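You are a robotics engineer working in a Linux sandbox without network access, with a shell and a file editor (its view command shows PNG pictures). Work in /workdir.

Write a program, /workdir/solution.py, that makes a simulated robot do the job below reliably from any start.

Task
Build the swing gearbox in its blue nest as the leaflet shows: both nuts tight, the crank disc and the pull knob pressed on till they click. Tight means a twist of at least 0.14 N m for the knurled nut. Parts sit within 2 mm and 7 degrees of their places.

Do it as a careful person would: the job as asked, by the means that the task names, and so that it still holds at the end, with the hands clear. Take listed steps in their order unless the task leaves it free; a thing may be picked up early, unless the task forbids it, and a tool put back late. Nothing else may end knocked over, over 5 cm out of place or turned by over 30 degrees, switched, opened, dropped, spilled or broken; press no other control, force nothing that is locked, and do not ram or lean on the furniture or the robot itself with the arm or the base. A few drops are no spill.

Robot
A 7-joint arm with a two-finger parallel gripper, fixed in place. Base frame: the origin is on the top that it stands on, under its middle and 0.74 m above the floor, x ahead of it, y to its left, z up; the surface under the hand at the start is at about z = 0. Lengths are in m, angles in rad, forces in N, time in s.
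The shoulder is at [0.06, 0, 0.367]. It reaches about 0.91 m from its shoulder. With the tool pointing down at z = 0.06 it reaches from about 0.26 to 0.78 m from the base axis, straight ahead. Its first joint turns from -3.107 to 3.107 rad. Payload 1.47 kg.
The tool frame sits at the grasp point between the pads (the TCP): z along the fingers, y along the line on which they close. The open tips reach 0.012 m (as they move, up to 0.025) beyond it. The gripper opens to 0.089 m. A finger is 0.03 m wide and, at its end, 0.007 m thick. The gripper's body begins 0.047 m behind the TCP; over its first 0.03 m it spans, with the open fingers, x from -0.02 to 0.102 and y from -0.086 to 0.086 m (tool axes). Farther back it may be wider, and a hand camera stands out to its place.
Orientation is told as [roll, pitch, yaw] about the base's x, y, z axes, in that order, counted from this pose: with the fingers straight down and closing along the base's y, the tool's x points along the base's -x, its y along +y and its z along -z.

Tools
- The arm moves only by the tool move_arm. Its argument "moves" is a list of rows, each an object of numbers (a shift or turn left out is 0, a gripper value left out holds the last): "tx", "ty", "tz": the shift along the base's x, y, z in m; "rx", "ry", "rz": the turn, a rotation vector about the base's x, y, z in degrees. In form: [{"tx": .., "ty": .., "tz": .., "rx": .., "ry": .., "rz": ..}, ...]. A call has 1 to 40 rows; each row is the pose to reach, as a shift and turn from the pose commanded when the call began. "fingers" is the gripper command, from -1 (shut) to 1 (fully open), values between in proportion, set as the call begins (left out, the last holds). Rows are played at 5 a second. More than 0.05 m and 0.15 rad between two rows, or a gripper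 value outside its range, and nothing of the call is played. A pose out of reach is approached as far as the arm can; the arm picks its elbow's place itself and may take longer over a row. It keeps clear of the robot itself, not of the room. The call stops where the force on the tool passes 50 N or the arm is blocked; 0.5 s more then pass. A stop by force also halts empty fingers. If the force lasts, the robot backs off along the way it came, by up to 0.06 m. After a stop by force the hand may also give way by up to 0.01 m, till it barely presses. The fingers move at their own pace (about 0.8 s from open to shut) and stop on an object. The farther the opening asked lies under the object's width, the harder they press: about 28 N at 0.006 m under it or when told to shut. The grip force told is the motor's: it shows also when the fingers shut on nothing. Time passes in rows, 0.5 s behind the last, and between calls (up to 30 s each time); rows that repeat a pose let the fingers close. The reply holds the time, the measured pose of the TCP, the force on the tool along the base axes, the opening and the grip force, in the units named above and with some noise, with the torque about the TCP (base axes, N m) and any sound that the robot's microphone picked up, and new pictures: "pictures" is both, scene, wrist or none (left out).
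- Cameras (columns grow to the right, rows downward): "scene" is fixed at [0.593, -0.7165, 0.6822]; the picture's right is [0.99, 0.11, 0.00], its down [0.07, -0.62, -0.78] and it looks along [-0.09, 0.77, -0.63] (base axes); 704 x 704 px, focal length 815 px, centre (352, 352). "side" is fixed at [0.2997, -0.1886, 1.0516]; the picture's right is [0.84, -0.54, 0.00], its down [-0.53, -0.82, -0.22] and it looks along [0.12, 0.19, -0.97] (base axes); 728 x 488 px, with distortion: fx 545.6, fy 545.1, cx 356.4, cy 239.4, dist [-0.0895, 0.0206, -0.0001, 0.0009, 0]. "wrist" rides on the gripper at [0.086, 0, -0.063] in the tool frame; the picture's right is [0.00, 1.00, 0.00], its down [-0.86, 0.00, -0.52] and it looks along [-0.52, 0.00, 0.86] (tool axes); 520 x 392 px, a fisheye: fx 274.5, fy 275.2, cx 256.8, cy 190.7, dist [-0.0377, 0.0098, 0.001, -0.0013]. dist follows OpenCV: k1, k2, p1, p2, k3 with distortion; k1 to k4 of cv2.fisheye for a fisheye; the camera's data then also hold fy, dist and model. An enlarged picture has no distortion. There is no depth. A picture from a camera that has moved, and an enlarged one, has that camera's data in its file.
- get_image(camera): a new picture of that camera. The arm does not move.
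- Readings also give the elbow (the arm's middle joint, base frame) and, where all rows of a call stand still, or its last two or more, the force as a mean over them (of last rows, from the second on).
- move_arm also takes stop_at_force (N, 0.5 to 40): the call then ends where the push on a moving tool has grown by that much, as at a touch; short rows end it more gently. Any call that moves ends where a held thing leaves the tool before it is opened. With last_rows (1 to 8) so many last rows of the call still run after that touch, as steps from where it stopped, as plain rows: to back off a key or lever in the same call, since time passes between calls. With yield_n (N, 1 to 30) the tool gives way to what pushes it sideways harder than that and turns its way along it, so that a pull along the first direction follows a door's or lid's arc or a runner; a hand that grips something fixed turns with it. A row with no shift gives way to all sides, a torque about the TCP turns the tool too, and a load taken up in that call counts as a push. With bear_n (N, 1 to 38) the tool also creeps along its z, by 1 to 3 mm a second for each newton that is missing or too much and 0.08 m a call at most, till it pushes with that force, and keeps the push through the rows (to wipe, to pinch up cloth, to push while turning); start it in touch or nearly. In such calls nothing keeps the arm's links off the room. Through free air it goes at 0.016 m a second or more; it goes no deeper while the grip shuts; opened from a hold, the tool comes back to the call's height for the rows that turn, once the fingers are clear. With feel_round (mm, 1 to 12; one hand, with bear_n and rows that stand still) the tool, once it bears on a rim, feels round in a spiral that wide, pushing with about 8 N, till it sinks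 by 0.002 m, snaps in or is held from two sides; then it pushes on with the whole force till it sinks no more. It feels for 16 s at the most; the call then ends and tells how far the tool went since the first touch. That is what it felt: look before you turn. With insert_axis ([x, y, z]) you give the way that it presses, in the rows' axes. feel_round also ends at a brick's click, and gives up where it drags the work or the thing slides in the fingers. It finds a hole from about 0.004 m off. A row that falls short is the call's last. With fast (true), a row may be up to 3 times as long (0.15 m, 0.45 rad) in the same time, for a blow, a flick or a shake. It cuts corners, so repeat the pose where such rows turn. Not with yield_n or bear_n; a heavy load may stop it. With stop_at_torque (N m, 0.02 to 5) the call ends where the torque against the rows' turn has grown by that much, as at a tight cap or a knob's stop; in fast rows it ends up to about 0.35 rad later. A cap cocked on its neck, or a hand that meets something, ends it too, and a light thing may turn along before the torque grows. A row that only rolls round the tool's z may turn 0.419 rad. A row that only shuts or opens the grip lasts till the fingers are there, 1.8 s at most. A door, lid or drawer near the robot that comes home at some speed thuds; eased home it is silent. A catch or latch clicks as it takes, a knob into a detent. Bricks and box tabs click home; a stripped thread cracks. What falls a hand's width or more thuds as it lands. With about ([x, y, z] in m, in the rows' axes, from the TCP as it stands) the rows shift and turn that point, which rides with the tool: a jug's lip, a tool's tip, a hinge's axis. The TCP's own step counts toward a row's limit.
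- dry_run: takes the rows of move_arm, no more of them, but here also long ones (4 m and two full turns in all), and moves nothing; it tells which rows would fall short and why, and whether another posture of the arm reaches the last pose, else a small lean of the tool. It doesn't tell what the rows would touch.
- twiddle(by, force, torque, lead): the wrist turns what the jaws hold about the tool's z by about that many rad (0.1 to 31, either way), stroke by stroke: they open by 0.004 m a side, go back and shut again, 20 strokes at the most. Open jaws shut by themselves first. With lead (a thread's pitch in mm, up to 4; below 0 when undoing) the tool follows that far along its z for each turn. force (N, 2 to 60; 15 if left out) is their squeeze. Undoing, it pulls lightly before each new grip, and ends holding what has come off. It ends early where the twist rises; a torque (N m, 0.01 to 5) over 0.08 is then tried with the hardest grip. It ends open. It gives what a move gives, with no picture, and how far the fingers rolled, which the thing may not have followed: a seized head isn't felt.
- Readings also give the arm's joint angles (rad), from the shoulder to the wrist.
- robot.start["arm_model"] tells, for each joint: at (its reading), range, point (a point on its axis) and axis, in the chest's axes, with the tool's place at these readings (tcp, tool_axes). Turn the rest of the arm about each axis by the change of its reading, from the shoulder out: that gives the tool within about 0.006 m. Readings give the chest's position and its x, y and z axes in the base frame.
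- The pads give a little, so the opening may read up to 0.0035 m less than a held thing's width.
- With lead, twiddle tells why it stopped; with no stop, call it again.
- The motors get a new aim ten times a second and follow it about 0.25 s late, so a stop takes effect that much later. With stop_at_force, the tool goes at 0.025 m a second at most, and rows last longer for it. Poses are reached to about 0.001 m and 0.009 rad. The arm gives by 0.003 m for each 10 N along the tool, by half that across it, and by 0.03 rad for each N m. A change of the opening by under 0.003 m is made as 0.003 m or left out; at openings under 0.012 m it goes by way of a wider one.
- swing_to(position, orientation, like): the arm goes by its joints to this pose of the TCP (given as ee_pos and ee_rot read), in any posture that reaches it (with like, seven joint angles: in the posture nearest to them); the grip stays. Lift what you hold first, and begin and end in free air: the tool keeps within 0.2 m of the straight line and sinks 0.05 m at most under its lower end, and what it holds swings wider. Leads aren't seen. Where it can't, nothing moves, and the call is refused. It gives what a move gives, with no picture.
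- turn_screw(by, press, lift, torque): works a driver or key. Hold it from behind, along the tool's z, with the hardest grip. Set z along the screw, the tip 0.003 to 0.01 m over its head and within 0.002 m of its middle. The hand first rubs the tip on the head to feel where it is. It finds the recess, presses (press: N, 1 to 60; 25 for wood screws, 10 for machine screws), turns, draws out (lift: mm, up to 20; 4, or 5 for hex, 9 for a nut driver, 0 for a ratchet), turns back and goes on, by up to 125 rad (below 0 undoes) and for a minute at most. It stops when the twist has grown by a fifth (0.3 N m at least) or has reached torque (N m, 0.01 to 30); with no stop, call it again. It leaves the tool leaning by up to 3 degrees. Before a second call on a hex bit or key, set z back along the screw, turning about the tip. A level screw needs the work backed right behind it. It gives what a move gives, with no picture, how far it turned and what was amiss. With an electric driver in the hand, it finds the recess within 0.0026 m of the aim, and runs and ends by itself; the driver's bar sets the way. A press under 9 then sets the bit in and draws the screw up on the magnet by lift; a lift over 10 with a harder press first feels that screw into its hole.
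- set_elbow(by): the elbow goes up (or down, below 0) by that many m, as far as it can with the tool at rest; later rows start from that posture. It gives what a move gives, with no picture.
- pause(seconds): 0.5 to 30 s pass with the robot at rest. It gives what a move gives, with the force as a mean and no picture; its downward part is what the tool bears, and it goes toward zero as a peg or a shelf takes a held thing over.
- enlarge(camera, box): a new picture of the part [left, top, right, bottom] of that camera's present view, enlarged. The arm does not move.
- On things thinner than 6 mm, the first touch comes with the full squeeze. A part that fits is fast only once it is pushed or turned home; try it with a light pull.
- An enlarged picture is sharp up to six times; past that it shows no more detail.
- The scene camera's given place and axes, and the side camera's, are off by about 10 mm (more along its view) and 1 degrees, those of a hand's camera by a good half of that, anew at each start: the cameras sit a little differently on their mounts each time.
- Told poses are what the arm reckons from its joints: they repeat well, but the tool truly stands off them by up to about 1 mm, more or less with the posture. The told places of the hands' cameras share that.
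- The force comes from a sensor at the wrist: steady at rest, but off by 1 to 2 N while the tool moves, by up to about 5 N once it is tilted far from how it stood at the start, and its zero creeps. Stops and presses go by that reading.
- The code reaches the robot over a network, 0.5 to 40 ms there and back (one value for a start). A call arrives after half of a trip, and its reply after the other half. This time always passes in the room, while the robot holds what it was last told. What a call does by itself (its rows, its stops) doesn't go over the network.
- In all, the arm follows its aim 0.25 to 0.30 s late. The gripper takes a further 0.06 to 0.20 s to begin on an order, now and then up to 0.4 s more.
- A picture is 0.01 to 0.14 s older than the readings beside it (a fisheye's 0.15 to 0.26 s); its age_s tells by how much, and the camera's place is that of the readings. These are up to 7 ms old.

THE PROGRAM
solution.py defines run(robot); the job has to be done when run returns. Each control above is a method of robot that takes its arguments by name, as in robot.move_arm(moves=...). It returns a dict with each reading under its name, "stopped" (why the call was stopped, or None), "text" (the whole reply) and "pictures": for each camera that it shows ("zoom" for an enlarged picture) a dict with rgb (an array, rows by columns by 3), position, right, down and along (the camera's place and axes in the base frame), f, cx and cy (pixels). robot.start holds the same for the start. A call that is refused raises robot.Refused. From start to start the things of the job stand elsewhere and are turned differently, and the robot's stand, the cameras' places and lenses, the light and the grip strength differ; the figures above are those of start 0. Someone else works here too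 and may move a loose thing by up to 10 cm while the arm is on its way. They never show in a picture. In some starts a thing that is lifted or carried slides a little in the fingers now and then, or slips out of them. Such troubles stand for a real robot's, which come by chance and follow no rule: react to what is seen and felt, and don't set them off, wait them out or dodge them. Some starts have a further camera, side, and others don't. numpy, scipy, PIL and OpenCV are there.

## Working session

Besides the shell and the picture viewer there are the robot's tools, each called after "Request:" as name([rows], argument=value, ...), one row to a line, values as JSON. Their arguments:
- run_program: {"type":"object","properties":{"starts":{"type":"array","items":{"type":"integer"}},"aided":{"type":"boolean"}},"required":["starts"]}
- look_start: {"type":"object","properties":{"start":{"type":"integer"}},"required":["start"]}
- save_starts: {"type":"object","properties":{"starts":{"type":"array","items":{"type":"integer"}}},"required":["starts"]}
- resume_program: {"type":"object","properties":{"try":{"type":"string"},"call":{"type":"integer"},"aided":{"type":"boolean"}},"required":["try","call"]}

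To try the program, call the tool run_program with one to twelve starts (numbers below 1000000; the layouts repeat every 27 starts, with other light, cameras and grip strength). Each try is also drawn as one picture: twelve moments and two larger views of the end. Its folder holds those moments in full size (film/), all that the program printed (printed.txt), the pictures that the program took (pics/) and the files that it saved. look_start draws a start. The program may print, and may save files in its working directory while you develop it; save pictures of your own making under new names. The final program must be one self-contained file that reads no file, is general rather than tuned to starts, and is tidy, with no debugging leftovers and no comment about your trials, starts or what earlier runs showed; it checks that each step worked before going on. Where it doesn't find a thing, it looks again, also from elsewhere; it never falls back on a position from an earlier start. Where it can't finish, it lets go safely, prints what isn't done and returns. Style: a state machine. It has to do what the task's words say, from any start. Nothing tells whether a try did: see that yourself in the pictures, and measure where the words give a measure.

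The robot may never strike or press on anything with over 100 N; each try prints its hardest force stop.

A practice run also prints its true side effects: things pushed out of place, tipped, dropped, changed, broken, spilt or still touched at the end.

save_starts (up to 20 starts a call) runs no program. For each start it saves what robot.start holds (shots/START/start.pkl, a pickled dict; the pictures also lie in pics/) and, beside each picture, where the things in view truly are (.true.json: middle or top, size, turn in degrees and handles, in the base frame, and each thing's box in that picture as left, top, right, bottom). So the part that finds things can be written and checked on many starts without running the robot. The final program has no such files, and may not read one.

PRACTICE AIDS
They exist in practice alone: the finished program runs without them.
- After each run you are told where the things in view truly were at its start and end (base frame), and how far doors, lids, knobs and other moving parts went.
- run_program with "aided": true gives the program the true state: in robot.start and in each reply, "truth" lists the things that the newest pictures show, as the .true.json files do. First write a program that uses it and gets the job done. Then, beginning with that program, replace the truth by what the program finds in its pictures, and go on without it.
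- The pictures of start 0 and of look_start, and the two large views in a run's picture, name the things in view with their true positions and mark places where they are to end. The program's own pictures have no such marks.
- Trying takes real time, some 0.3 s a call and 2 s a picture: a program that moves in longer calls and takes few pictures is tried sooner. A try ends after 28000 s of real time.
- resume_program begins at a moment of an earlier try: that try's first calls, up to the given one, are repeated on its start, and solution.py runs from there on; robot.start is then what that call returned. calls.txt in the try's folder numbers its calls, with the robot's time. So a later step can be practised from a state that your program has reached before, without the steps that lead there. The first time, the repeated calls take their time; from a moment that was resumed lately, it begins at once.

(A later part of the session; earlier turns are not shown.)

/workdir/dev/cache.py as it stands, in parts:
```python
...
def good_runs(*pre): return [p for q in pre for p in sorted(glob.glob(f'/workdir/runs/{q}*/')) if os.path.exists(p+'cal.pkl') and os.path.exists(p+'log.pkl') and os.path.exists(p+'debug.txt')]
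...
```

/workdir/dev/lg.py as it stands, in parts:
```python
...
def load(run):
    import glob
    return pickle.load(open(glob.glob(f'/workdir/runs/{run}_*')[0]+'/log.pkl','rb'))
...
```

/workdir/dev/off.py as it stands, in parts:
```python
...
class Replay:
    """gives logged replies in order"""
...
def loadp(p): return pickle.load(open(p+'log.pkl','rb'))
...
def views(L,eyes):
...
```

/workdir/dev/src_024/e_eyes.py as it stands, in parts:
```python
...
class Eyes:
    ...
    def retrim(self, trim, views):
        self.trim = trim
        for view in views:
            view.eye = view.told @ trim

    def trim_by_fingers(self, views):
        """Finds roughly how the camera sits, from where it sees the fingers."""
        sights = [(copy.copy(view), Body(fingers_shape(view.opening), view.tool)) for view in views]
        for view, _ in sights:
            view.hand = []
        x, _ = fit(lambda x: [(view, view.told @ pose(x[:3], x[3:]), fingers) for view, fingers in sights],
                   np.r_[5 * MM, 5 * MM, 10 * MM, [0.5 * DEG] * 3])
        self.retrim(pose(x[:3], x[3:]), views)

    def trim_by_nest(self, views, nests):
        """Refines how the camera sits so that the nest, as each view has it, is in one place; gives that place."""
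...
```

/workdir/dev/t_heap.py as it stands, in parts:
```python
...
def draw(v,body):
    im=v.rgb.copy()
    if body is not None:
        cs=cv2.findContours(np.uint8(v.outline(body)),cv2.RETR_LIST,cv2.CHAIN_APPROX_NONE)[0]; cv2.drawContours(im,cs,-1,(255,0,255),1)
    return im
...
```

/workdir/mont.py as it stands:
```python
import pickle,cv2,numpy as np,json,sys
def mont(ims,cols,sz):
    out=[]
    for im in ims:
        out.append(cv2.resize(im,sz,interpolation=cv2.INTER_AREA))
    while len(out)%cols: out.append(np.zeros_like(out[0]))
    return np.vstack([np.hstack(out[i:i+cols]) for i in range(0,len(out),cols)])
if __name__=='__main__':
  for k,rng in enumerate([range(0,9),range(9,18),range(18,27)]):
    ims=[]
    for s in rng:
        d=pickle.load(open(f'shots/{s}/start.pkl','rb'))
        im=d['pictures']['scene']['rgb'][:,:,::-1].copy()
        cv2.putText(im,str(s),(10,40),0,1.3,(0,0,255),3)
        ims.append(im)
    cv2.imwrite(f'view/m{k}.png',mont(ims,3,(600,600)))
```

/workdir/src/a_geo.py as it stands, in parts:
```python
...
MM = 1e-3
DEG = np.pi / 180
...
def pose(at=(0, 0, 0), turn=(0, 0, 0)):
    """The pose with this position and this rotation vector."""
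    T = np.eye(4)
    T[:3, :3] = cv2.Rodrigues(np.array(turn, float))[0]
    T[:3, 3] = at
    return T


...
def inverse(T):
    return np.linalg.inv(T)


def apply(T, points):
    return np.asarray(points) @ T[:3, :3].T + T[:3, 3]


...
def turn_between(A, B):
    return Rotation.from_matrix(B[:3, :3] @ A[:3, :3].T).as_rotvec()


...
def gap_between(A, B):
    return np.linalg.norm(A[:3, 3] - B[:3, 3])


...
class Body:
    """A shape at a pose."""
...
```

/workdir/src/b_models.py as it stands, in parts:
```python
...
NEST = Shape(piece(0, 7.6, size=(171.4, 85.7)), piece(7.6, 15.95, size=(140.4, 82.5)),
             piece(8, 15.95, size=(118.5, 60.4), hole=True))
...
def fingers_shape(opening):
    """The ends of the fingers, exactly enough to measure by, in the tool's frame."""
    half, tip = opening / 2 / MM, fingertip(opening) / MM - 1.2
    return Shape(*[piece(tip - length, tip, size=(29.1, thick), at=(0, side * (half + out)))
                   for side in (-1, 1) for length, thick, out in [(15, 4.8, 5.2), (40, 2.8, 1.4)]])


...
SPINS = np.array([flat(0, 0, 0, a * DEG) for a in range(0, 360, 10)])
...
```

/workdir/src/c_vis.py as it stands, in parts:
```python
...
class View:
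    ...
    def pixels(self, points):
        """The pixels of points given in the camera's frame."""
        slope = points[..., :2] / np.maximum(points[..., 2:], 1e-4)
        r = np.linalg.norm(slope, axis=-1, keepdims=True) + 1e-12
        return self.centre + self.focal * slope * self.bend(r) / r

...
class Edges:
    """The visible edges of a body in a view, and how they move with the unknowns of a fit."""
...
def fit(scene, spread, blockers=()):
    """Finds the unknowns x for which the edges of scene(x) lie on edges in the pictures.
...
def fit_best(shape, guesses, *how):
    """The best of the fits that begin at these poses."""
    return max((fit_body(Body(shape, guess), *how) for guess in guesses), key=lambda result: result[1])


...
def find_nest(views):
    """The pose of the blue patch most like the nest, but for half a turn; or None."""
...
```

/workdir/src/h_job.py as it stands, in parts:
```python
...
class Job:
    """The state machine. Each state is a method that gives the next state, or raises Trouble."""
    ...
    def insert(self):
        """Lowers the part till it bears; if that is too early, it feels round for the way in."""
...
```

```bash
cd /workdir && cat src/h_job.py
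```

```text
# ---------------------------------------------------------------- the job

class Job:
    """The state machine. Each state is a method that gives the next state, or raises Trouble."""

    PATIENCE = 20                               # so many troubles are borne in one step
    # Points all round the nest, in its frame, from one end of the leaflet to the other.
    RING = [(0.27, 0.26), (0.3, 0.05), (0.3, -0.2), (0, -0.25), (-0.3, -0.2), (-0.3, 0.05), (-0.27, 0.26)]

    def __init__(self, robot):
        self.robot = robot
        self.arm = Arm(robot)
        self.eyes = Eyes(robot, self.arm)
        self.bench = self.planner = None
        self.steps = list(STEPS)                # what is still to be done
        self.troubles = 0
        self.overview = []                      # the first wide views of the bench
        self.leads, self.dismissed = [], []     # places to look at for the part, and those that were in vain
        self.emptied = []                       # places that parts have been taken from
        self.tried = []                         # grips that have failed in this step
        self.lookouts = []                      # points to take wide views of when the leads run out
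        self.place, self.views = None, []       # where the part was last seen, and the views of it
        self.approaches = 0                     # how often the hand has been brought near it since
        self.part = self.grip = self.way = self.goal = self.centred = None
        self.height = self.misturn = 0.0        # how high above its seat the part was last seen, and how far turned
        self.placed = False                     # whether the part has been left at its seat
        self.fastened = False                   # whether the twist on a nut has risen

    @property
    def step(self):
        return self.steps[0]

    @property
    def kind(self):
        return self.step.kind

    def run(self):
        state, endings = self.start, {self.give_up: self.lower, self.lower: self.finish, self.finish: None}
        while state:
            debug('STATE', state.__name__)
            try:
                state = state()
            except (Trouble, self.robot.Refused, ValueError) as trouble:
                print(f'{state.__name__}: {trouble}')
                debug('TROUBLE', trouble)
                self.troubles += 1
                state = endings.get(state, self.unless_hopeless(self.recover))
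        if self.steps:
            print('Not done:', ', '.join(step.kind.name for step in self.steps))
        else:
            print('The gearbox is built.')

    def unless_hopeless(self, state):
        return state if self.troubles < self.PATIENCE else self.give_up

    # -- getting to know the bench

    def start(self):
        arm = self.arm
        arm.line(shifted(arm.aimed, Z * max(0.0, arm.floor + 0.03 - arm.tool[2, 3])), opening=FULL_OPENING)
        self.place = find_nest(self.eyes.first.values())
        return self.search_nest if self.place is None else self.survey

    def search_nest(self):
        """Looks for the nest from high over the middle of the mat, each time from another side."""
        scene = self.eyes.first['scene']
        mat = scene.ground(np.argwhere(scene.mask('mat'))[::50, ::-1])
        self.eyes.go_and_see(np.median(mat, 0), 0.42, (10, 20), apply(SPINS[self.troubles * 10 % 36], X))
        self.place = find_nest([self.eyes.picture(camera) for camera in self.eyes.first])
        if self.place is None:
            raise Trouble('the nest was not seen')
        return self.survey

    def survey(self):
        """Measures the nest and its plate, the leaflet behind them, and how the hand's camera sits."""
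        arm, eyes, nest = self.arm, self.eyes, self.place
        wide, close = [], []
        for side in sorted((nest[:3, 1], -nest[:3, 1]), key=lambda side: side @ arm.tool[:3, 0]):
            eyes.go_and_see(nest[:3, 3], 0.39, (10, 20), side)
            wide.append(eyes.picture())
            nest = find_nest(wide[-1:])
            if nest is None:
                raise Trouble('the nest was not where it had seemed to be')
            close.append(eyes.close_up(nest[:3, 3], 0.115))
        eyes.trim_by_fingers([eyes.lens, *wide])
        eyes.retrim(eyes.trim, close)
        nudges = np.array([pose(apply(spin, 5 * MM * X)) for spin in SPINS[::9]])
        nest = fit_best(NEST, nest @ nudges, close, (3 * MM, 3 * MM, MM), (0, 0, 2 * DEG))[0].pose
        self.fence_off(wide, nest)

        eyes.go_and_see(apply(nest, PLATE_TOP * MM * Z), 0.18, (30,))
        close.append(eyes.close_up(apply(nest, PLATE_TOP * MM * Z), 0.1))
        eyes.trim_by_fingers([eyes.lens, *wide, close[-1]])
        eyes.retrim(eyes.trim, close)
        nest = eyes.trim_by_nest(close, [fit_best(NEST, nest @ nudges, [view], np.array([4, 4, 3]) * MM,
                                                  np.array([0.6, 0.6, 2]) * DEG)[0].pose for view in close])
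        eyes.retrim(eyes.trim, wide)
        plate, support = fit_best(PLATE, nest @ SPINS[::18], close, np.array([0.7, 0.7, 0.2]) * MM, (0, 0, 0.6 * DEG),
                                  [Body(NEST, nest)])
        if support < 0.42:
            raise Trouble('the plate was not seen in the nest')
        nest = min(nest @ SPINS[::18], key=lambda T: twist_between(T, plate.pose))
        debug('survey', round(support, 2), nest[:3, 3], yaw_of(nest) / DEG, apply(inverse(nest), plate.pose[:3, 3]) / MM, eyes.trim[:3, 3] / MM)
        self.fence_off(wide, nest)
        self.bench = Bench(nest, plate.pose, arm.furniture)
        self.planner, self.overview = Planner(arm, self.bench), wide
        for view in wide:
            self.bench.note(view)
        return self.begin_step

    def fence_off(self, views, nest):
        """Finds the leaflet, on either long side of the nest; from then on the hand may go low."""
        for spin in SPINS[::18]:
            leaflet = find_leaflet(views, nest @ spin)
            if leaflet is not None:
                self.arm.furniture = [Body(LEAFLET.shape, leaflet @ LEAFLET.pose), Body(LEAFLET_BACK, leaflet),
                                      Body(WALLS, nest @ spin)]
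                self.arm.work, self.arm.floor = [Body(WORKSPACE, shifted(nest, 0.05 * Z))], Arm.CLUTTER
                return
        raise Trouble('the leaflet was not seen')

    def keep_above(self, part):
        """From now on, free air over the gearbox begins above this part."""
        space = self.arm.work[0].pose
        self.arm.work = [Body(WORKSPACE, shifted(space, Z * max(0.0, part.points[:, 2].max() - space[2, 3])))]

    # -- finding a part

    def begin_step(self):
        if not self.steps:
            return self.finish
        debug('STEP', self.kind.name)
        self.troubles, self.tried, self.placed, self.fastened = 0, [], False, False
        plate = self.bench.assembly()[0]
        leads = [lead for lead in self.bench.leads(self.kind, self.overview, 0.45)
                 if plate.distance(lead[:3, 3]) > 3 * MM and apart(lead, self.emptied)]
        return self.seek(leads[:1], (leads + [self.bench.plate])[0][:3, 3])

    def seek(self, leads, near):
        """Sets out the search: these leads, then wide views of a point, of the nest and of all round it."""
        nest = self.bench.nest.pose
        self.leads, self.dismissed = leads, []
        self.lookouts = [(near * [1, 1, 0], None), (nest[:3, 3], nest[:3, 1]), (nest[:3, 3], -nest[:3, 1]),
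                         *[(apply(nest, (x, y, 0)), None) for x, y in self.RING]]
        return self.find

    def look_round(self):
        """Takes the next wide view, for new leads; the more has gone wrong, the fainter they may be."""
        if not self.lookouts:
            self.troubles += 3
            raise Trouble(f'the {self.kind.name} was not found')
        point, facing = self.lookouts.pop(0)
        if self.eyes.try_to_see(point, 0.33, (10, 20), facing):
            close, wide = self.eyes.close_up(point, 0.11), self.eyes.picture()
            self.bench.note(wide)
            for view in (close, wide):
                leads = self.bench.leads(self.kind, [view], 0.45 if self.troubles < 4 else 0.3)
                self.leads += [lead for lead in leads if apart(lead, self.dismissed + self.leads)][:2]
        return self.find

    def find(self):
        """Looks closely at the next lead; from three sides if the part may have fallen against something."""
        if not self.leads:
            return self.look_round
        kind, lead = self.kind, self.leads.pop(0)
        self.dismissed.append(lead)
        centre = apply(lead, kind.face * MM * Z)
        cramped = min(body.distance(centre) for body in self.bench.fixtures()) < kind.shape.radius
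        sides = SPINS[::12, :3, 0] if self.troubles > (0 if cramped else 2) else [None]
        self.views = [self.eyes.close_up(centre, 0.055 + 0.6 * kind.shape.radius)
                      for side in sides if self.eyes.try_to_see(centre, 0.19, (5, 12), side)]
        places = self.bench.leads(kind, self.views[:1], 0.3)[:3] if self.views else []
        for self.place in sorted(places, key=lambda place: gap_between(place, lead)):
            self.part, self.approaches = self.bench.identify(kind, self.place, self.views, self.troubles > 0), 0
            if self.part is not None:
                self.bench.note(self.views[0], self.part)
                self.arm.floor = max(Arm.CLUTTER, self.part.points[:, 2].max() + 3 * MM)
                return self.approach
        return self.find

    # -- taking it

    def approach(self):
        """Brings the open hand near the part, and measures the part again from there."""
        arm, kind = self.arm, self.kind
        pickings = (self.planner.pickings(self.step, self.part, self.tried, [self.bench])
                    or self.planner.pickings(self.step, self.part, self.tried, [])
                    or self.planner.pickings(self.step, self.part, self.tried, [], waived=2.5 * MM))
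        for self.grip, self.way in pickings[:20]:
            arm.open_to(self.grip.width + Planner.SLACK)
            if arm.travel(self.way.before, self.way.q):
                break
        else:
            raise Trouble(f'there is no way to take the {kind.name}')
        debug('grip', self.grip.width, round(self.grip.pitch / DEG), round(self.grip.cost, 2), round(self.way.cost, 2), self.way.q)
        views = [*self.views, self.eyes.close_up(self.part.middle, kind.shape.radius + 0.015)]
        part = self.bench.identify(kind, self.place, views, self.troubles > 0)
        if part is not None:
            self.part, self.views = part, views
        elif len(self.views) < 2:               # one poor view does not outweigh several good ones
            raise Trouble(f'the {kind.name} is no longer seen where it was')
        self.goal = min(self.part.pose @ kind.symmetry @ self.grip.tool, key=lambda T: twist_between(T, self.way.goal))
        moved = gap_between(self.goal, self.way.goal) > 3.5 * MM or twist_between(self.goal, self.way.goal) > 6 * DEG
        self.approaches += 1
        return self.approach if moved and self.approaches < 3 else self.grasp

    def grasp(self):
        """Goes down round the part, pinches it and lifts it."""
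        arm, width = self.arm, self.grip.width
        goal = shifted(self.goal, Z * max(0.0, 0.7 * MM - room([self.goal], width, [], 0.0)[0]))
        self.tried.append(self.grip)
        arm.line(shifted(goal, self.way.before[:3, 3] - self.way.goal[:3, 3]))
        arm.feel_to(goal, 1.5 * MM)
        if gap_between(arm.tool, goal) > 2.5 * MM:
            raise Trouble(f'the fingers did not get down round the {self.kind.name}')
        if not arm.pinch(width):
            raise Trouble(f'the fingers did not close on the {self.kind.name}')
        held = inverse(arm.tool) @ self.part.pose
        arm.load = Body(self.kind.shape, shifted(held, -Y * apply(held, self.grip.middle)[1]))
        self.emptied.append(self.place)
        arm.rise()
        arm.clicked = False
        self.tried.pop()
        return self.carry

    def carry(self):
        """Brings the part over its seat, or goes on to put it down for a better grip."""
        self.check_hold()
        self.way = self.arm.take(self.seatings())
        return self.set_down if self.way is None else self.aim

    def check_hold(self):
        if self.arm.dropped():
            raise Trouble(f'the {self.kind.name} slipped out of the fingers')

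    def seatings(self):
        ways = self.planner.seatings(self.step, inverse(self.arm.load.pose), self.grip.width)
        return [way for way in ways if way.index == 0 or not self.kind.keyed]

    def measure_load(self):
        """Measures how the part lies in the fingers, where it may have slid up or down; gives it where it now is."""
        arm = self.arm
        self.check_hold()
        expected = Body(arm.load.shape, arm.tool @ arm.load.pose)
        view = self.eyes.close_up(expected.middle, expected.shape.radius + 0.01)
        self.check_hold()
        expected = Body(arm.load.shape, arm.tool @ arm.load.pose)
        closing = arm.tool[:3, 1]
        level = unit(np.cross(closing, Z))
        axes = np.column_stack([level, closing, np.cross(level, closing)])
        stayed = (0.6, 0.3, 0.8), (0.15, 0.8, 1), 0
        slid = (0.4 if self.kind.shiny else 2, 0.3, 4), (0.15, 7, 1), 0.1
        trials = [(*fit_body(expected, [view], np.array(shift) * MM, np.array(turn) * DEG, axes=axes), handicap)
                  for shift, turn, handicap in (stayed, slid)]
        held = by_pin(max(trials, key=lambda trial: trial[1] - trial[2])[0], view)
        debug('held', [(round(t[1], 2), np.round(apply(inverse(arm.tool), t[0].middle) / MM - arm.load.middle / MM, 1), np.round(arm.tool[:3, :3].T @ turn_between(expected.pose, t[0].pose) / DEG, 1)) for t in trials])
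        arm.load = Body(held.shape, inverse(arm.tool) @ held.pose)
        return held

    def set_down(self):
        """Puts the part down on a free spot, to take it anew."""
        self.troubles += 1
        self.put_down()
        return self.unless_hopeless(self.seek([self.place], self.place[:3, 3]))

    def put_down(self):
        arm = self.arm
        self.measure_load()
        way = arm.take(self.planner.set_downs(self.kind, arm.load, self.grip.width))
        if way is None:
            raise Trouble(f'there is no free spot for the {self.kind.name}')
        self.check_hold()
        arm.feel_to(shifted(way.goal, 6 * MM * Z), 0.0)
        arm.feel_to(shifted(way.goal, -4 * MM * Z), 6 * MM, 2 * MM)
        self.place = flat(*apply(arm.tool, arm.load.middle)[:2])
        self.let_go(-arm.tool[:3, 2])

    def let_go(self, direction=Z):
        self.arm.release()
        self.arm.rise(direction)

    # -- seating it

    def landing(self):
        """Where the part comes to rest before it is fastened."""
        return shifted(self.bench.plate @ self.step.seat, self.step.landing * MM * Z)

    def sight(self, blocker):
        centre = apply(self.bench.plate, 0.025 * Z)
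        view = self.eyes.close_up(centre, 0.085)
        return view, *self.bench.sight(view, [blocker])

    def aim(self):
        """Measures the held part and its seat with the one camera, and lines them up."""
        arm = self.arm
        held = self.measure_load()
        ways = [way for way in self.seatings() if twist_between(way.goal, arm.tool) < 22 * DEG
                and abs(way.q[4] - arm.q[4]) < 1]
        if not ways:
            raise Trouble(f'the {self.kind.name} lies askew in the fingers')
        self.way = min(ways, key=lambda way: way.cost + 0.05 * twist_between(way.goal, arm.tool) / DEG)
        on_plate = inverse(self.bench.plate) @ self.way.goal
        _, plate, nest = self.sight(held)
        self.goal, self.centred = plate @ on_plate, nest @ on_plate
        arm.line(arm.cleared([self.goal], Z, arm.opening, arm.load)[0])
        return self.insert

    def insert(self):
        """Lowers the part till it bears; if that is too early, it feels round for the way in."""
        arm, step, goal = self.arm, self.step, self.goal
        self.check_hold()
        entry = shifted(goal, (step.entry - step.landing + 2.5) * MM * Z)
        if gap_between(arm.aimed, entry) > 6 * MM and arm.feel_to(entry, 0.0):
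            self.check_hold()
            raise Trouble(f'the {self.kind.name} met something above its place')
        if step.centring and not arm.feel_to(shifted(goal, 5 * MM * Z), 0.0, 2 * MM, (3.5, 10)):
            goal = self.centred
            arm.line(shifted(goal, 5 * MM * Z), stop_at_force=10)
        arm.feel_to(shifted(goal, -4 * MM * Z), 5 * MM, 2 * MM, (3.5, 10))
        if not self.is_down(goal):
            arm.stay(3, bear_n=8, feel_round=3, insert_axis=[0, 0, -1])
            if not self.is_down(goal):
                raise Trouble(f'the {self.kind.name} did not go into its place')
        self.keep_above(Body(self.kind.shape, self.landing()))
        if step.fastening == 'screw':
            return self.tighten
        self.placed = True
        self.let_go()
        return self.check

    def is_down(self, goal):
        """Whether the held part is as low as it is with the tool at the goal; it may have slid in the fingers."""
        self.check_hold()
        debug('height', round((self.arm.tool[2, 3] - goal[2, 3]) / MM, 1), np.round((self.arm.tool[:2, 3] - goal[:2, 3]) / MM, 1))
        return (self.arm.tool[2, 3] - goal[2, 3] < self.step.slack * MM
                or self.measure_load().pose[2, 3] - self.landing()[2, 3] < (self.step.slack - 0.5) * MM)

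    def tighten(self):
        """Runs the nut down its stud till the twist has risen.

        The arm creeps as it rolls to and fro, so it often starts afresh; near its own body, after each stroke.
        """
        arm, square, rolled = self.arm, self.arm.tool, 0.0
        turn = Planner.STROKE if np.linalg.norm((square[:3, 3] - SHOULDER)[:2]) < 0.22 else 4 * Planner.STROKE
        travel = np.clip((square @ arm.load.pose)[2, 3] - self.landing()[2, 3], -self.step.landing * MM, 0.0)
        travel += self.step.landing * MM
        arm.load, self.placed = None, True
        while True:
            reply = arm.read(self.robot.twiddle(by=turn, force=15, torque=TORQUE, lead=THREAD_PITCH))
            self.fastened, rolled = 'torque' in str(reply['stopped']), rolled + turn
            arm.open_to(self.grip.width + 8 * MM)
            arm.rise()
            if reply['stopped'] or rolled > 20 * np.pi or not arm.travel(self.way.before, self.way.q):
                return self.check
            arm.feel_to(shifted(square, -Z * min(travel, rolled / (2 * np.pi) * THREAD_PITCH * MM)), 1.5 * MM)

    def regrip(self):
        """Takes hold of a part in its place: a nut that is not tight, or the disc if its pin points amiss."""
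        arm, width = self.arm, self.grip.width
        self.troubles += 2
        arm.open_to(width + 8 * MM)
        self.way = arm.take(self.planner.seatings(self.step, self.grip.tool, width))
        if self.way is None or not self.sits():
            return self.check
        goal = shifted(self.way.goal, self.part.pose[:3, 3] - self.landing()[:3, 3])
        arm.feel_to(goal, 1.5 * MM)
        if gap_between(arm.tool, goal) > 2 * MM or not arm.pinch(width):
            self.let_go()
            return self.check
        arm.load = Body(self.kind.shape, inverse(goal) @ self.part.pose)
        return self.tighten if self.step.fastening == 'screw' else self.true_up

    def true_up(self):
        """Turns the held disc, gently, till its pin points as on the leaflet."""
        self.arm.line(turned(self.arm.aimed, -self.misturn * Z, self.part.middle), stop_at_torque=0.15)
        self.let_go()
        return self.check

    def press(self):
        """Presses the cap on from above, ever harder till it clicks. The fingers straddle a crank pin."""
        arm, kind = self.arm, self.kind
        opening, spins = (11 * MM, SPINS[::18]) if kind.keyed else (0.0, SPINS)
        height = kind.shape.pieces[kind.shape.pieces[:, 4] > 5 * MM, 7].max()
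        arm.open_to(opening)
        arm.rise()
        way = arm.take(self.planner.pressings(self.part, height, opening, spins))
        if way is None:
            raise Trouble(f'there is no way to press on the {kind.name}')
        arm.feel_to(shifted(way.goal, -4 * MM * Z), 6 * MM, 2 * MM)
        for force in (12, 24, 38, 38):
            if not arm.clicked:
                arm.stay(10, bear_n=force, insert_axis=[0, 0, -1])
        arm.line(shifted(way.before, 8 * MM * Z))       # the arm has given under the push
        arm.rise()
        arm.open_to(self.grip.width + 8 * MM)
        self.troubles = 0 if arm.clicked else self.troubles + 5
        return self.check

    def sits(self):
        """Whether the part is seen in its place."""
        step, kind, bench = self.step, self.kind, self.bench
        try:
            view, plate, _ = self.sight(Body(kind.shape, bench.plate @ step.seat))
        except Trouble:
            return False
        seat = plate @ step.seat
        part, support = fit_body(Body(kind.shape, seat), [view], np.array([0.4, 0.4, 2]) * MM, [1.5 * DEG] * 3,
                                 bench.assembly(plate))
        self.part = by_pin(part, view)
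        off = self.part.pose[:3, 3] - seat[:3, 3]
        tilt = angle_between(self.part.pose[:3, 2], seat[:3, 2])
        likeness = likeness_of(self.part, view, bench.resemblance(view, kind))
        debug('check', round(support, 2), round(likeness, 2), np.round(off / MM, 1), round(tilt / DEG, 1), self.fastened)
        self.height, self.misturn = off[2], yaw_of(inverse(seat) @ self.part.pose)
        debug('misturn', round(self.misturn / DEG, 1))
        return (support > max(0.35, 0.9 - likeness) and np.linalg.norm(off[:2]) < 2 * MM and tilt < 6.5 * DEG
                and self.height < (step.landing + min(step.slack - 0.4, 2.5)) * MM)

    def sits_seen_from(self, side):
        self.arm.open_to(0.06)
        return self.eyes.try_to_see(self.landing()[:3, 3], 0.12 + self.arm.floor, (30, 38), side) and self.sits()

    def check(self):
        """Looks whether the part sits in its place; in doubt, also from other sides."""
        step, kind, bench = self.step, self.kind, self.bench
        if not (self.sits() or any(self.sits_seen_from(bench.plate[:3, :3] @ side) for side in (Y, X, -X))):
            self.placed = False
            raise Trouble(f'the {kind.name} does not sit in its place')
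        self.arm.floor = Arm.CLUTTER
        self.keep_above(self.part)
        if step.fastening == 'press' and not self.arm.clicked:
            return self.unless_hopeless(self.press)
        if step.fastening == 'screw' and not (self.fastened and self.height < 1.5 * MM):
            return self.unless_hopeless(self.regrip)
        if kind is DISC_KIND and abs(self.misturn) > 3.5 * DEG + 0.5 * DEG * self.troubles:
            return self.unless_hopeless(self.regrip)
        bench.built.append(Body(kind.shape, step.seat))
        self.steps.pop(0)
        return self.begin_step

    # -- ending, well or badly

    def recover(self):
        """Gets the hand into free air, and goes on with what it holds or looks for the part again."""
        arm = self.arm
        if not arm.travelled:
            arm.unfold()
        arm.travelled = False
        if self.bench is None:
            return self.search_nest
        if arm.holds():
            arm.rise()
            return self.carry if self.troubles % 3 else self.set_down
        near = apply(arm.tool, fingertip(arm.opening) * Z)
        if arm.load is not None and np.linalg.norm((arm.tool @ arm.load.pose - self.landing())[:2, 3]) < 0.01:
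            self.placed = True
        arm.floor = Arm.HEAP
        self.let_go()
        return self.check if self.placed else self.seek([], near)

    def give_up(self):
        """Puts whatever is held down on a free spot."""
        if self.arm.holds():
            self.arm.rise()
            self.put_down()
        return self.finish

    def lower(self):
        """Lowers whatever is held just where it is, till it bears on something."""
        if self.arm.holds():
            self.arm.feel_to(shifted(self.arm.aimed, -Z * self.arm.aimed[2, 3]), np.inf)
        return self.finish

    def finish(self):
        """Takes the hand away."""
        self.let_go()
        self.arm.line(shifted(self.arm.aimed, 0.06 * Z))
        self.arm.open_to(FULL_OPENING)


def run(robot):
    Job(robot).run()
```

```bash
cd /workdir && cat dev/off.py | head -60; cat dev/t_cal.py
```

```text
import pickle,time,glob,sys,json
sys.path.insert(0,'/workdir')
for f in sorted(glob.glob('/workdir/src/[a-z]_*.py')): exec(compile(open(f).read(),f,'exec'))
from mont import mont
np.set_printoptions(precision=2,suppress=True,linewidth=170)
def load(run): return pickle.load(open(glob.glob(f'/workdir/runs/{run}*')[0]+'/log.pkl','rb'))
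def draw(view,bodies,blockers=(),k=2,txt=None,im=None,col=(255,0,255)):
    if im is None: im=cv2.resize(view.rgb[:,:,::-1],None,fx=k,fy=k,interpolation=cv2.INTER_CUBIC)
    for b in bodies:
        T=inverse(view.eye)@b.pose
        e=Edges(view,b,list(bodies)+list(blockers),[T,T])
        for p in e.pixels: cv2.circle(im,tuple(np.int32((p+0.5)*k*16-8)),int(k*10),col,-1,cv2.LINE_AA,4)
    if txt: cv2.putText(im,txt,(5,14*k),0,0.45*k,(0,0,255),2)
    return im
def tool_of(r): return pose(r[0])@frame(*r[1].T,(0,0,0))
class Refused(Exception): pass
class Replay:
    """gives logged replies in order"""
    Refused=Refused
    def __init__(s,L,i=0): s.L=L; s.i=i; s.start=L[0][2]
    def __getattr__(s,name):
        def call(**kw):
            s.i+=1
            if s.i>=len(s.L): raise StopIteration
            n,k,r=s.L[s.i]
            assert n==name,(s.i,n,name)
            if 'refused' in r: raise Refused(r['refused'])
            return r
        return call
def runs(pre): return sorted(glob.glob(f'/workdir/runs/{pre}*/'),key=lambda p:(p.split('_start')[0],int(p.split('_start')[1][:-1])))
def loadp(p): return pickle.load(open(p+'log.pkl','rb'))
def pics(L): return [(i,n,next(iter(r['pictures'].values()))) for i,(n,k,r) in enumerate(L) if n in('get_image','enlarge') and 'pictures' in r]
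def views(L,eyes):
    V=[]
    for i,(n,k,r) in enumerate(L):
        if 'ee_pos' in r: eyes.arm.read(r)
        if n in('get_image','enlarge') and 'pictures' in r:
            cam=k['camera']; c=next(iter(r['pictures'].values()))
            v=eyes.on_hand(View(c,eyes.lens.mat)) if cam=='wrist' else View(c,eyes.first[cam].mat)
            v.i=i; v.tag=k.get('tag'); v.truth=r.get('truth'); V.append(v)
    return V
def calibrated(p):
    """job after an offline survey, and all its views"""
    L=loadp(p); j=Job(Replay(L)); eyes=j.eyes
    V=views(L,eyes); wide=[V[0],V[2]]; close=[V[1],V[3],V[4]]
    eyes.trim_by_fingers([eyes.lens,*wide,V[4]]); eyes.retrim(eyes.trim,close); N=[]
    for v in close:
        g=find_nest([v]) if v is not V[4] else N[-1]
        if N and g[:3,0]@N[0][:3,0]<0: g=g@flat(0,0,0,np.pi)
        N.append(fit_body(Body(NEST,g),[v],(4*MM,4*MM,3*MM),(0.6*DEG,0.6*DEG,2*DEG))[0].pose)
    nest=eyes.trim_by_nest(close,N); eyes.retrim(eyes.trim,[v for v in V if hasattr(v,'tool')]+[eyes.lens])
    j.plate=max([fit_body(Body(PLATE,nest@flat(0,0,0,a)),close,(0.7*MM,0.7*MM,0.2*MM),(0,0,0.6*DEG),[Body(NEST,nest)]) for a in(0,np.pi)],key=lambda r:r[1])[0]
    if j.plate.pose[:3,0]@nest[:3,0]<0: nest=nest@flat(0,0,0,np.pi)
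    j.nest=Body(NEST,nest); j.fence_off(wide,nest); j.overview=wide
    return j,V
def debug(*a): pass
from dev.off import *
L=load('005'); V=[]
for i,(n,t,r) in enumerate(L):
    if n=='zoom':
        v=View(r['pictures']['zoom']); v.hand=[Body(hand_shape(0.089),tool_of(r['pose']))] if 'pose' in r else []; V.append(v)
print(len(V))
P0=flat(0.336,0.302,0,0)
def scene(x,V=V):
    trim=pose(x[:3],x[3:6]); N=P0@flat(x[6],x[7],0,x[8])
    return [(v,v.told@trim,Body(NEST,N)) for v in V]
t=time.time()
x,s=fit(scene,[5e-3]*3+[0.5*DEG]*3+[3e-3,3e-3,2*DEG],[Body(PLATE,P0)])
print(time.time()-t,x[:3]*1e3,x[3:6]/DEG,x[6:8]*1e3,x[8]/DEG,s)
ims=[]
for v,eye,b in scene(x):
    v.eye=eye
    b2,s=fit_body(b,[v],[1e-3]*3,[0.2*DEG]*3,[Body(PLATE,P0)])
    p2,s2=fit_body(Body(PLATE,b2.pose),[v],[1e-3,1e-3,1e-4],[0,0,DEG],[b2])
    print((b2.pose[:3,3]-b.pose[:3,3])*1e3,turn_between(b.pose,b2.pose)/DEG,s,(p2.pose[:3,3]-b2.pose[:3,3])*1e3,turn_between(b2.pose,p2.pose)/DEG,s2)
    ims.append(draw(v,[b2,p2]))
cv2.imwrite('view/a.png',mont(ims[:4],2,(1000,1000)))
```

```bash
cd /workdir && cat > dev/t_cal2.py <<'E'
from dev.cache import *
def survey_offline(p,verbose=True):
    L=loadp(p); j=Job(Replay(L)); eyes=j.eyes; t0=eyes.trim.copy()
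    idx=[i for i,(n,k,r) in enumerate(L) if n in('get_image','enlarge') and 'pictures' in r][:5]
    V=views(L[:idx[-1]+1],eyes); wide=[V[0],V[2]]; close=[V[1],V[3]]
    nest=find_nest(wide[-1:])
    eyes.trim_by_fingers([eyes.lens,*wide]); eyes.retrim(eyes.trim,close); t1=eyes.trim.copy()
    nudges=np.array([pose(apply(spin,5*MM*X)) for spin in SPINS[::9]])
    nest=fit_best(NEST,nest@nudges,close,(3*MM,3*MM,MM),(0,0,2*DEG))[0].pose
    close.append(V[4]); eyes.trim_by_fingers([eyes.lens,*wide,close[-1]]); eyes.retrim(eyes.trim,close); t2=eyes.trim.copy()
    F=[fit_best(NEST,nest@nudges,[view],np.array([4,4,3])*MM,np.array([0.6,0.6,2])*DEG) for view in close]
    ims=[draw(v,[f[0]]) for v,f in zip(close,F)]
    nest=eyes.trim_by_nest(close,[f[0].pose for f in F])
    if verbose:
        for t in (t0,t1,t2,eyes.trim): print('  trim',t[:3,3]/MM,turn_between(np.eye(4),t)/DEG)
        for f in F: print('  nest',round(f[1],2),f[0].pose[:3,3]/MM,turn_between(nest,f[0].pose)/DEG)
        print('  final',nest[:3,3]/MM)
    return j,close,nest,ims
if __name__=='__main__':
    A=[]
    for s in ('042_start439','030_start402','026_start350','042_start438'):
        try: p=R(s)
        except IndexError: continue
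        print(s); j,close,nest,ims=survey_offline(p); A+=ims
        tr=[t for t in loadp(p)[0][2]['truth'] if 'nest' in t['name'] or 'plate' in t['name']] if isinstance(loadp(p)[0][2]['truth'],list) else None
        print(str(tr)[:400])
    cv2.imwrite('view/a.png',mont(A[:9],3,(520,520)))
E
./py -m dev.t_cal2
```

```text
042_start439
  trim [ 2.72  1.47 14.33] [0.13 0.56 0.84]
  trim [ 3.01  1.67 14.26] [0.22 0.43 0.96]
  trim [ 3.17  1.53 14.39] [0.14 0.43 1.19]
  trim [ 5.94  1.61 14.69] [ 0.1  -0.99  1.6 ]
  nest 0.69 [ 205.7  -212.06    1.99] [ 0.49 -0.2   1.1 ]
  nest 0.62 [ 202.01 -223.05    1.98] [-0.63  0.01  0.97]
  nest 0.57 [ 200.36 -219.57    1.84] [-0.6   0.51  1.  ]
  final [ 201.83 -217.07    1.62]
[{'name': 'gearbox plate', 'centre': [0.202, -0.218, 0.028], 'size': [0.116, 0.058, 0.039], 'yaw': -96.0, 'tilt': 0, 'foot_top_z': [0.008, 0.047]}]
030_start402
  trim [ 0.85 -1.37  9.61] [-0.17  0.18  0.47]
  trim [ 0.97 -1.36  9.62] [-0.17  0.15  0.56]
  trim [ 1.31 -1.36  9.69] [-0.17  0.06  0.8 ]
  trim [ 3.76 -1.12  9.75] [-0.05 -1.1   1.23]
  nest 0.67 [321.42  81.08   2.24] [0.55 0.53 0.96]
  nest 0.66 [328.2   74.12   1.63] [-0.46 -0.28  0.93]
  nest 0.66 [325.38  75.95   2.12] [-0.79 -0.05  0.95]
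  final [325.39  77.83   1.59]
[{'name': 'gearbox plate', 'centre': [0.326, 0.078, 0.028], 'size': [0.116, 0.058, 0.039], 'yaw': -39.0, 'tilt': 0, 'foot_top_z': [0.008, 0.047]}]
026_start350
  trim [-1.94 -4.1   9.73] [-0.35 -0.18 -0.37]
  trim [-1.42 -2.56  7.69] [0.06 0.31 0.79]
  trim [-1.46 -2.43  7.58] [0.19 0.33 0.89]
  trim [ 1.5  -2.28  7.58] [ 0.27 -1.03  1.38]
  nest 0.75 [524.04 142.82   2.28] [ 0.53 -0.6   1.06]
  nest 0.71 [516.31 134.33   2.37] [-0.47  0.66  1.09]
  nest 0.66 [518.95 136.23   2.28] [-1.03  0.38  1.21]
  final [519.93 138.26   1.84]
[{'name': 'gearbox plate', 'centre': [0.52, 0.138, 0.028], 'size': [0.116, 0.058, 0.039], 'yaw': -136.0, 'tilt': 0, 'foot_top_z': [0.008, 0.047]}]
042_start438
  trim [-3.84 -0.75 10.24] [ 0.02  0.2  -0.08]
  trim [-4.19 -0.97 10.41] [-0.11  0.34 -0.19]
  trim [-4.12 -0.98 10.37] [-0.06  0.27 -0.17]
  trim [-3.81 -0.93 10.3 ] [-0.01  0.13 -0.11]
  nest 0.69 [267.11  26.82  -0.16] [ 0.39 -0.33  0.16]
  nest 0.68 [267.57  25.46  -0.03] [-0.17  0.12  0.14]
  nest 0.64 [267.17  25.56   0.05] [ 0.05  0.08 -0.01]
  final [267.24  26.01   0.05]
[{'name': 'gearbox plate', 'centre': [0.267, 0.026, 0.028], 'size': [0.116, 0.058, 0.039], 'yaw': -46.0, 'tilt': 0, 'foot_top_z': [0.008, 0.047]}]
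```

```bash
cd /workdir && grep -n "def fingers_shape" -B32 -A28 src/b_models.py; cat > dev/t_cal3.py <<'E'
from dev.cache import *
A=[]
for s in ('042_start439','030_start402','026_start350','042_start438'):
    p=R(s); L=loadp(p); j=Job(Replay(L)); eyes=j.eyes
    idx=[i for i,(n,k,r) in enumerate(L) if n in('get_image','enlarge') and 'pictures' in r][:5]
    V=views(L[:idx[-1]+1],eyes); wide=[V[0],V[2]]
    eyes.trim_by_fingers([eyes.lens,*wide,V[4]])
    v=wide[0]; b=Body(fingers_shape(v.opening),v.tool); v.hand=[]
    k=5; im=cv2.resize(v.rgb[:,:,::-1],None,fx=k,fy=k,interpolation=cv2.INTER_CUBIC)
    T=inverse(v.eye)@b.pose; e=Edges(v,b,[b],[T,T])
    for q in e.pixels: cv2.circle(im,tuple(np.int32((q+0.5)*k*16-8)),16,(255,0,255),-1,cv2.LINE_AA,4)
    print(e.pixels.min(0),e.pixels.max(0),v.opening)
    y0=int(e.pixels[:,1].min())-15
    l=e.pixels[e.pixels[:,0]<260]; r=e.pixels[e.pixels[:,0]>260]
    x0=int(l[:,0].max())+15; x1=int(r[:,0].min())-15
    A.append(np.hstack([im[y0*k:(y0+90)*k,(x0-80)*k:x0*k],im[y0*k:(y0+90)*k,x1*k:(x1+80)*k]]))
cv2.imwrite('view/a.png',np.vstack([np.hstack(A[:2]),np.hstack(A[2:])]))
E
./py -m dev.t_cal3
```

```text
32-
33-
34-def mouth(r):
35-    """The rim of the bore in a part's underside."""
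36-    return piece(0.2, 0.3, r)
37-
38-
39-WORM = Shape(piece(-21, -11, 2.4), piece(11, 21, 2.4), piece(-12.2, 12.2, 4.2, crisp=False))
40-CRANK = Shape(piece(0.2, 4.7, 18.9), piece(4.7, 17.8, 5.95), piece(17.8, 25.4, 4.5), piece(25.4, 33.2, 3),
41-              piece(33.2, 34, 3, top=2.3), mouth(2.3))
42-IDLER = Shape(piece(0.2, 7, 6.6), piece(7, 9.9, 17.95), piece(9.9, 19, 5.85), piece(15, 19, 2.1, hole=True),
43-              mouth(2.3))
44-WHITE = Shape(piece(0.2, 11.5, 8.25), piece(11.5, 18, 14.05), piece(18, 25.5, 4.5), piece(25.5, 35.3, 3),
45-              piece(35.3, 36.1, 3, top=2.3), mouth(2.3))
46-COVER = Shape(piece(0, 25, 6.2, size=(116, 58)), piece(25, 26.4, size=(12, 24), at=(-47, 0)),
47-              *[piece(22.5, 25, 4.9, at=PINS[name], hole=True) for name in ('white', 'crank')],
48-              *[piece(22.5, 25, 2.8, at=at, hole=True) for at in STUDS])
49-LABEL = Body(Shape(COVER.pieces[1]), pose(PLATE_TOP * MM * Z))      # the cover's red label, in the plate's frame
50-ON_LABEL = np.array([(-47, y, 26.4) for y in (-8, 0, 8)]) * MM      # points on it, in the cover's frame
51-NUT = Shape(piece(0.1, 3.3, 5.5), piece(3.3, 12, 8.35), piece(0, 12, 2.8, hole=True))
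52-KNOB = Shape(piece(0.2, 8.8, 6), piece(8.8, 11, 7.5, top=9.5, crisp=False), piece(11, 18, 9.5),
53-             piece(18, 20, 9.5, top=7.5), mouth(3.3))
54-DISC = Shape(piece(0.2, 9.5, 12.5), piece(9.5, 11, 12.5, top=11), piece(11, 18, 2, at=(7.5, 0), crisp=False),
55-             mouth(3.3))
56-CRANK_PIN = Shape(piece(17.4, 18, 2, top=1.5, at=(7.5, 0)))         # its top alone, as its flank mirrors the disc
57-
58-
59-def fingertip(opening):
60-    """How far the fingertips reach beyond the tool's origin."""
61-    return np.sqrt(0.055 ** 2 - (opening / 2 - 0.009) ** 2) - 0.0299
62-
63-
64:def fingers_shape(opening):
65-    """The ends of the fingers, exactly enough to measure by, in the tool's frame."""
66-    half, tip = opening / 2 / MM, fingertip(opening) / MM - 1.2
67-    return Shape(*[piece(tip - length, tip, size=(29.1, thick), at=(0, side * (half + out)))
68-                   for side in (-1, 1) for length, thick, out in [(15, 4.8, 5.2), (40, 2.8, 1.4)]])
69-
70-
71-def hand_shape(opening):
72-    """The parts of the hand that can hide things from its camera, in the tool's frame."""
73-    half, tip = opening / 2 / MM, fingertip(opening) / MM
74-    pieces = [piece(-110, -47, size=(42, 104))]
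75-    for side in (-1, 1):
76-        pieces += [piece(tip - 17, tip - 1, size=(32, 7), at=(0, side * (half + 3.5))),
77-                   piece(tip - 50, tip - 17, size=(32, 13), at=(0, side * (half + 6.5))),
78-                   piece(tip - 66, tip - 48, size=(38, 26), at=(0, side * (half + 15))),
79-                   piece(tip - 95, tip - 64, size=(38, 42), at=(0, side * (half + 22)))]
80-    return Shape(*pieces)
81-
82-
83-def hand_balls(opening):
84-    """Balls (x, y, z, radius) that cover the hand, in the tool's frame."""
85-    half, tip = opening / 2 / MM, fingertip(opening) / MM
86-    balls = [(x, side * (half + out), tip, 0) for x in (-14.5, 14.5) for side in (-1, 1) for out in (0, 7)]
87-    for back, out, radius, xs in [(3.5, 3.5, 3.5, (-12, -8, -4, 0, 4, 8, 12)), (10, 3.5, 3.5, (-12.5, -6, 0, 6, 12.5)),
88-                                  (22, 6, 6, (-11, -4, 4, 11)), (34, 6, 6, (-11, 0, 11)), (46, 7, 7, (-10, 10)),
89-                                  (58, 15, 13, (-7, 7)), (74, 37 - 0.21 * half, 14, (-6, 6))]:
90-        balls += [(x, side * (half + out), tip - back, radius) for x in xs for side in (-1, 1)]
91-    balls += [(0, y, -69, 23) for y in (-28, 0, 28)] + [(0, y, -100, 37) for y in (-20, 20)]
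92-    balls += [(0, 0, -140, 48), (0, 0, -175, 57), (0, 0, -215, 50), (87, 0, -66, 23), (60, 0, -95, 14),
[ 71.21 249.61] [422.27 387.99] 0.0888
[ 87.21 253.98] [417.18 385.06] 0.0888
[ 98.64 256.06] [420.61 387.28] 0.0888
[ 97.82 255.05] [430.7  387.01] 0.0888
```

View /workdir/view/a.png

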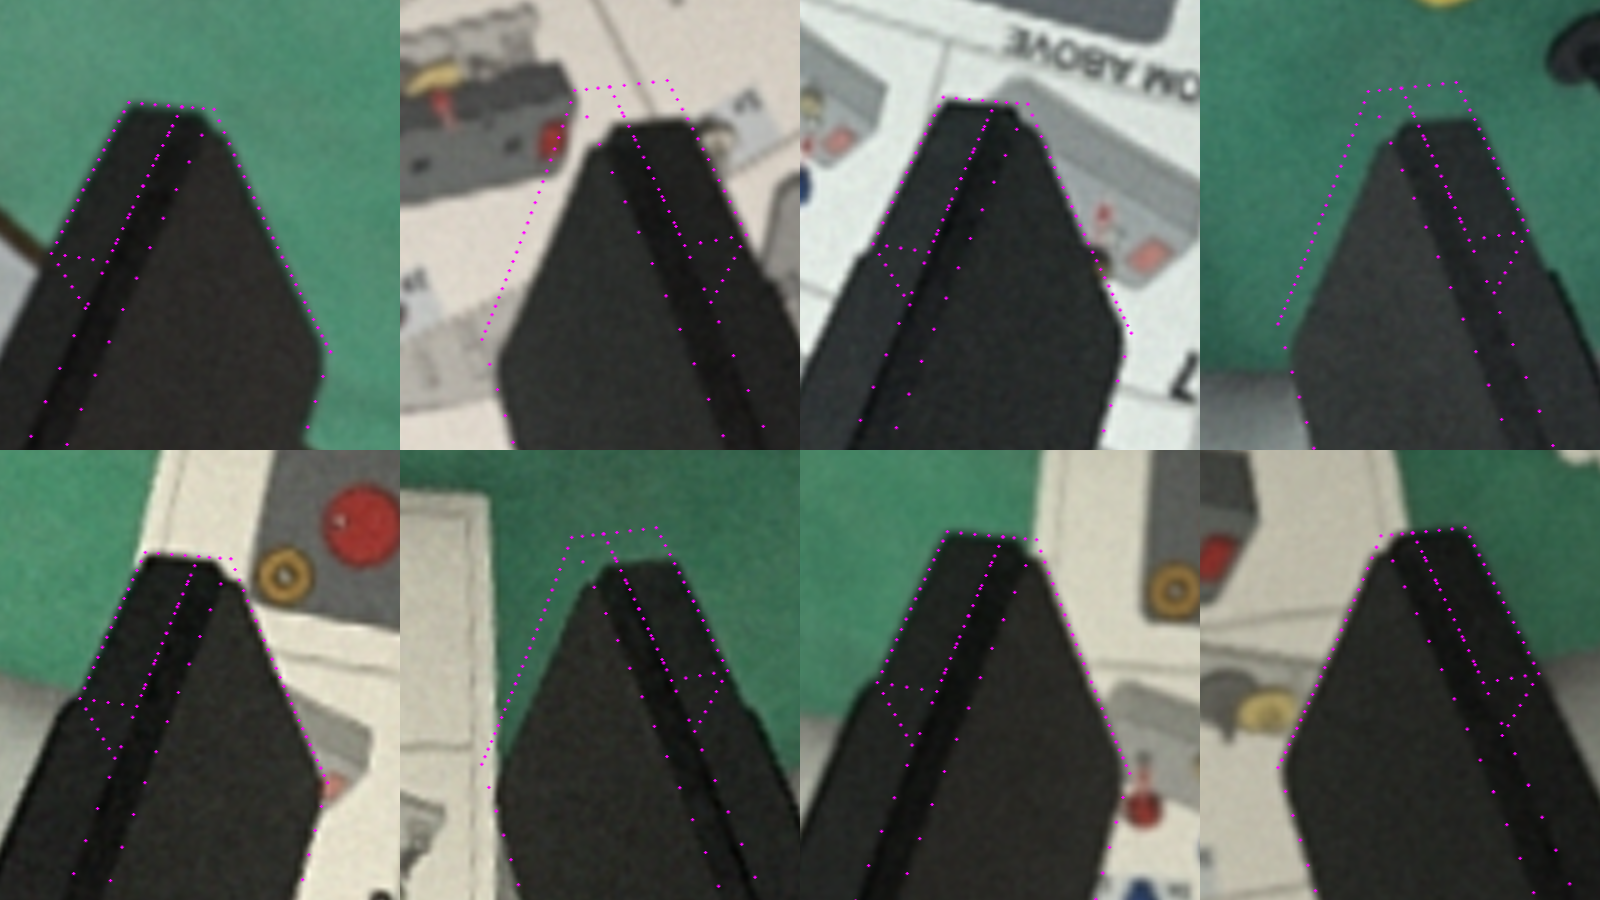

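```bash
cd /workdir && cat > /tmp/e.py <<'E'
import sys; sys.path.insert(0,'dev'); from sub import sub
sub('e_eyes.py',[("""        x, _ = fit(lambda x: [(view, view.told @ pose(x[:3], x[3:]), fingers) for view, fingers in sights],
                   np.r_[5 * MM, 5 * MM, 10 * MM, [0.5 * DEG] * 3])
        self.retrim(pose(x[:3], x[3:]), views)
""","""
        def fit_from(guess):
            x, support = fit(lambda x: [(view, view.told @ pose(guess + x[:3], x[3:]), body) for view, body in sights],
                             np.r_[[5 * MM] * 3, [0.5 * DEG] * 3])
            return pose(guess + x[:3], x[3:]), support

        fits = map(fit_from, [self.trim[:3, 3], *np.outer((-16, -8, 8, 16), MM * Z)])
        self.retrim(max(fits, key=lambda result: result[1])[0], views)
""")])
E
python /tmp/e.py; cat > dev/t_cal4.py <<'E'
from dev.cache import *
from dev.t_cal2 import survey_offline
out=[]
for p in good_runs('025','026','027','028','029','030','031','032','042'):
    t=time.time()
    try: j,close,nest,ims=survey_offline(p,False)
    except Exception as e: print(p,repr(e)); continue
    old=pickle.load(open(p+'cal.pkl','rb'))[0]; tr=j.eyes.trim
    out.append((p[-13:-1],tr[:3,3]/MM,turn_between(np.eye(4),tr)/DEG,nest[2,3]/MM,gap_between(old,tr)/MM,time.time()-t))
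for o in sorted(out,key=lambda o:-o[4])[:8]: print(o[0],o[1],o[2],np.round(o[3:],2))
print(len(out),np.std([o[1] for o in out],0),np.std([o[2] for o in out],0),np.abs([o[2] for o in out]).max(0),np.sort([o[3] for o in out]))
E
./py -m dev.t_cal4
```

```text
042_start439 [ 2.15  0.31 16.05] [ 0.07  0.05 -0.28] [0.19 4.23 2.08]
030_start402 [ 0.23 -2.39 11.3 ] [-0.13 -0.25 -0.6 ] [0.06 4.06 2.03]
026_start350 [-1.96 -3.38  9.14] [ 0.19 -0.22 -0.42] [0.34 3.95 2.12]
025_start309 [10.78  6.35 -4.99] [-0.32  0.02 -0.2 ] [-0.1   0.07  1.98]
030_start387 [-4.18 -2.14 -3.17] [-0.55 -0.26  0.29] [0.5  0.05 2.16]
027_start374 [ 0.95  1.22 -0.85] [ 0.03  0.03 -0.51] [0.11 0.02 2.17]
025_start301 [ 1.71  4.12 -6.38] [ 0.28 -0.31 -0.22] [-0.31  0.02  1.83]
025_start306 [7.47 3.28 4.54] [ 0.45  0.34 -0.17] [0.   0.02 1.98]
64 [3.5  2.74 6.89] [0.34 0.3  0.31] [0.83 0.89 0.67] [-0.49 -0.48 -0.41 -0.39 -0.38 -0.36 -0.31 -0.27 -0.23 -0.23 -0.18 -0.16 -0.16 -0.16 -0.16 -0.14 -0.11 -0.1  -0.1  -0.09 -0.09 -0.09 -0.05 -0.05 -0.04 -0.03 -0.02 -0.01
 -0.01  0.    0.03  0.04  0.04  0.05  0.05  0.05  0.06  0.07  0.1   0.11  0.13  0.15  0.16  0.18  0.19  0.19  0.22  0.23  0.23  0.23  0.23  0.25  0.28  0.29  0.29  0.33
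  0.34  0.35  0.5   0.53  0.58  0.63  0.75  0.78]
```

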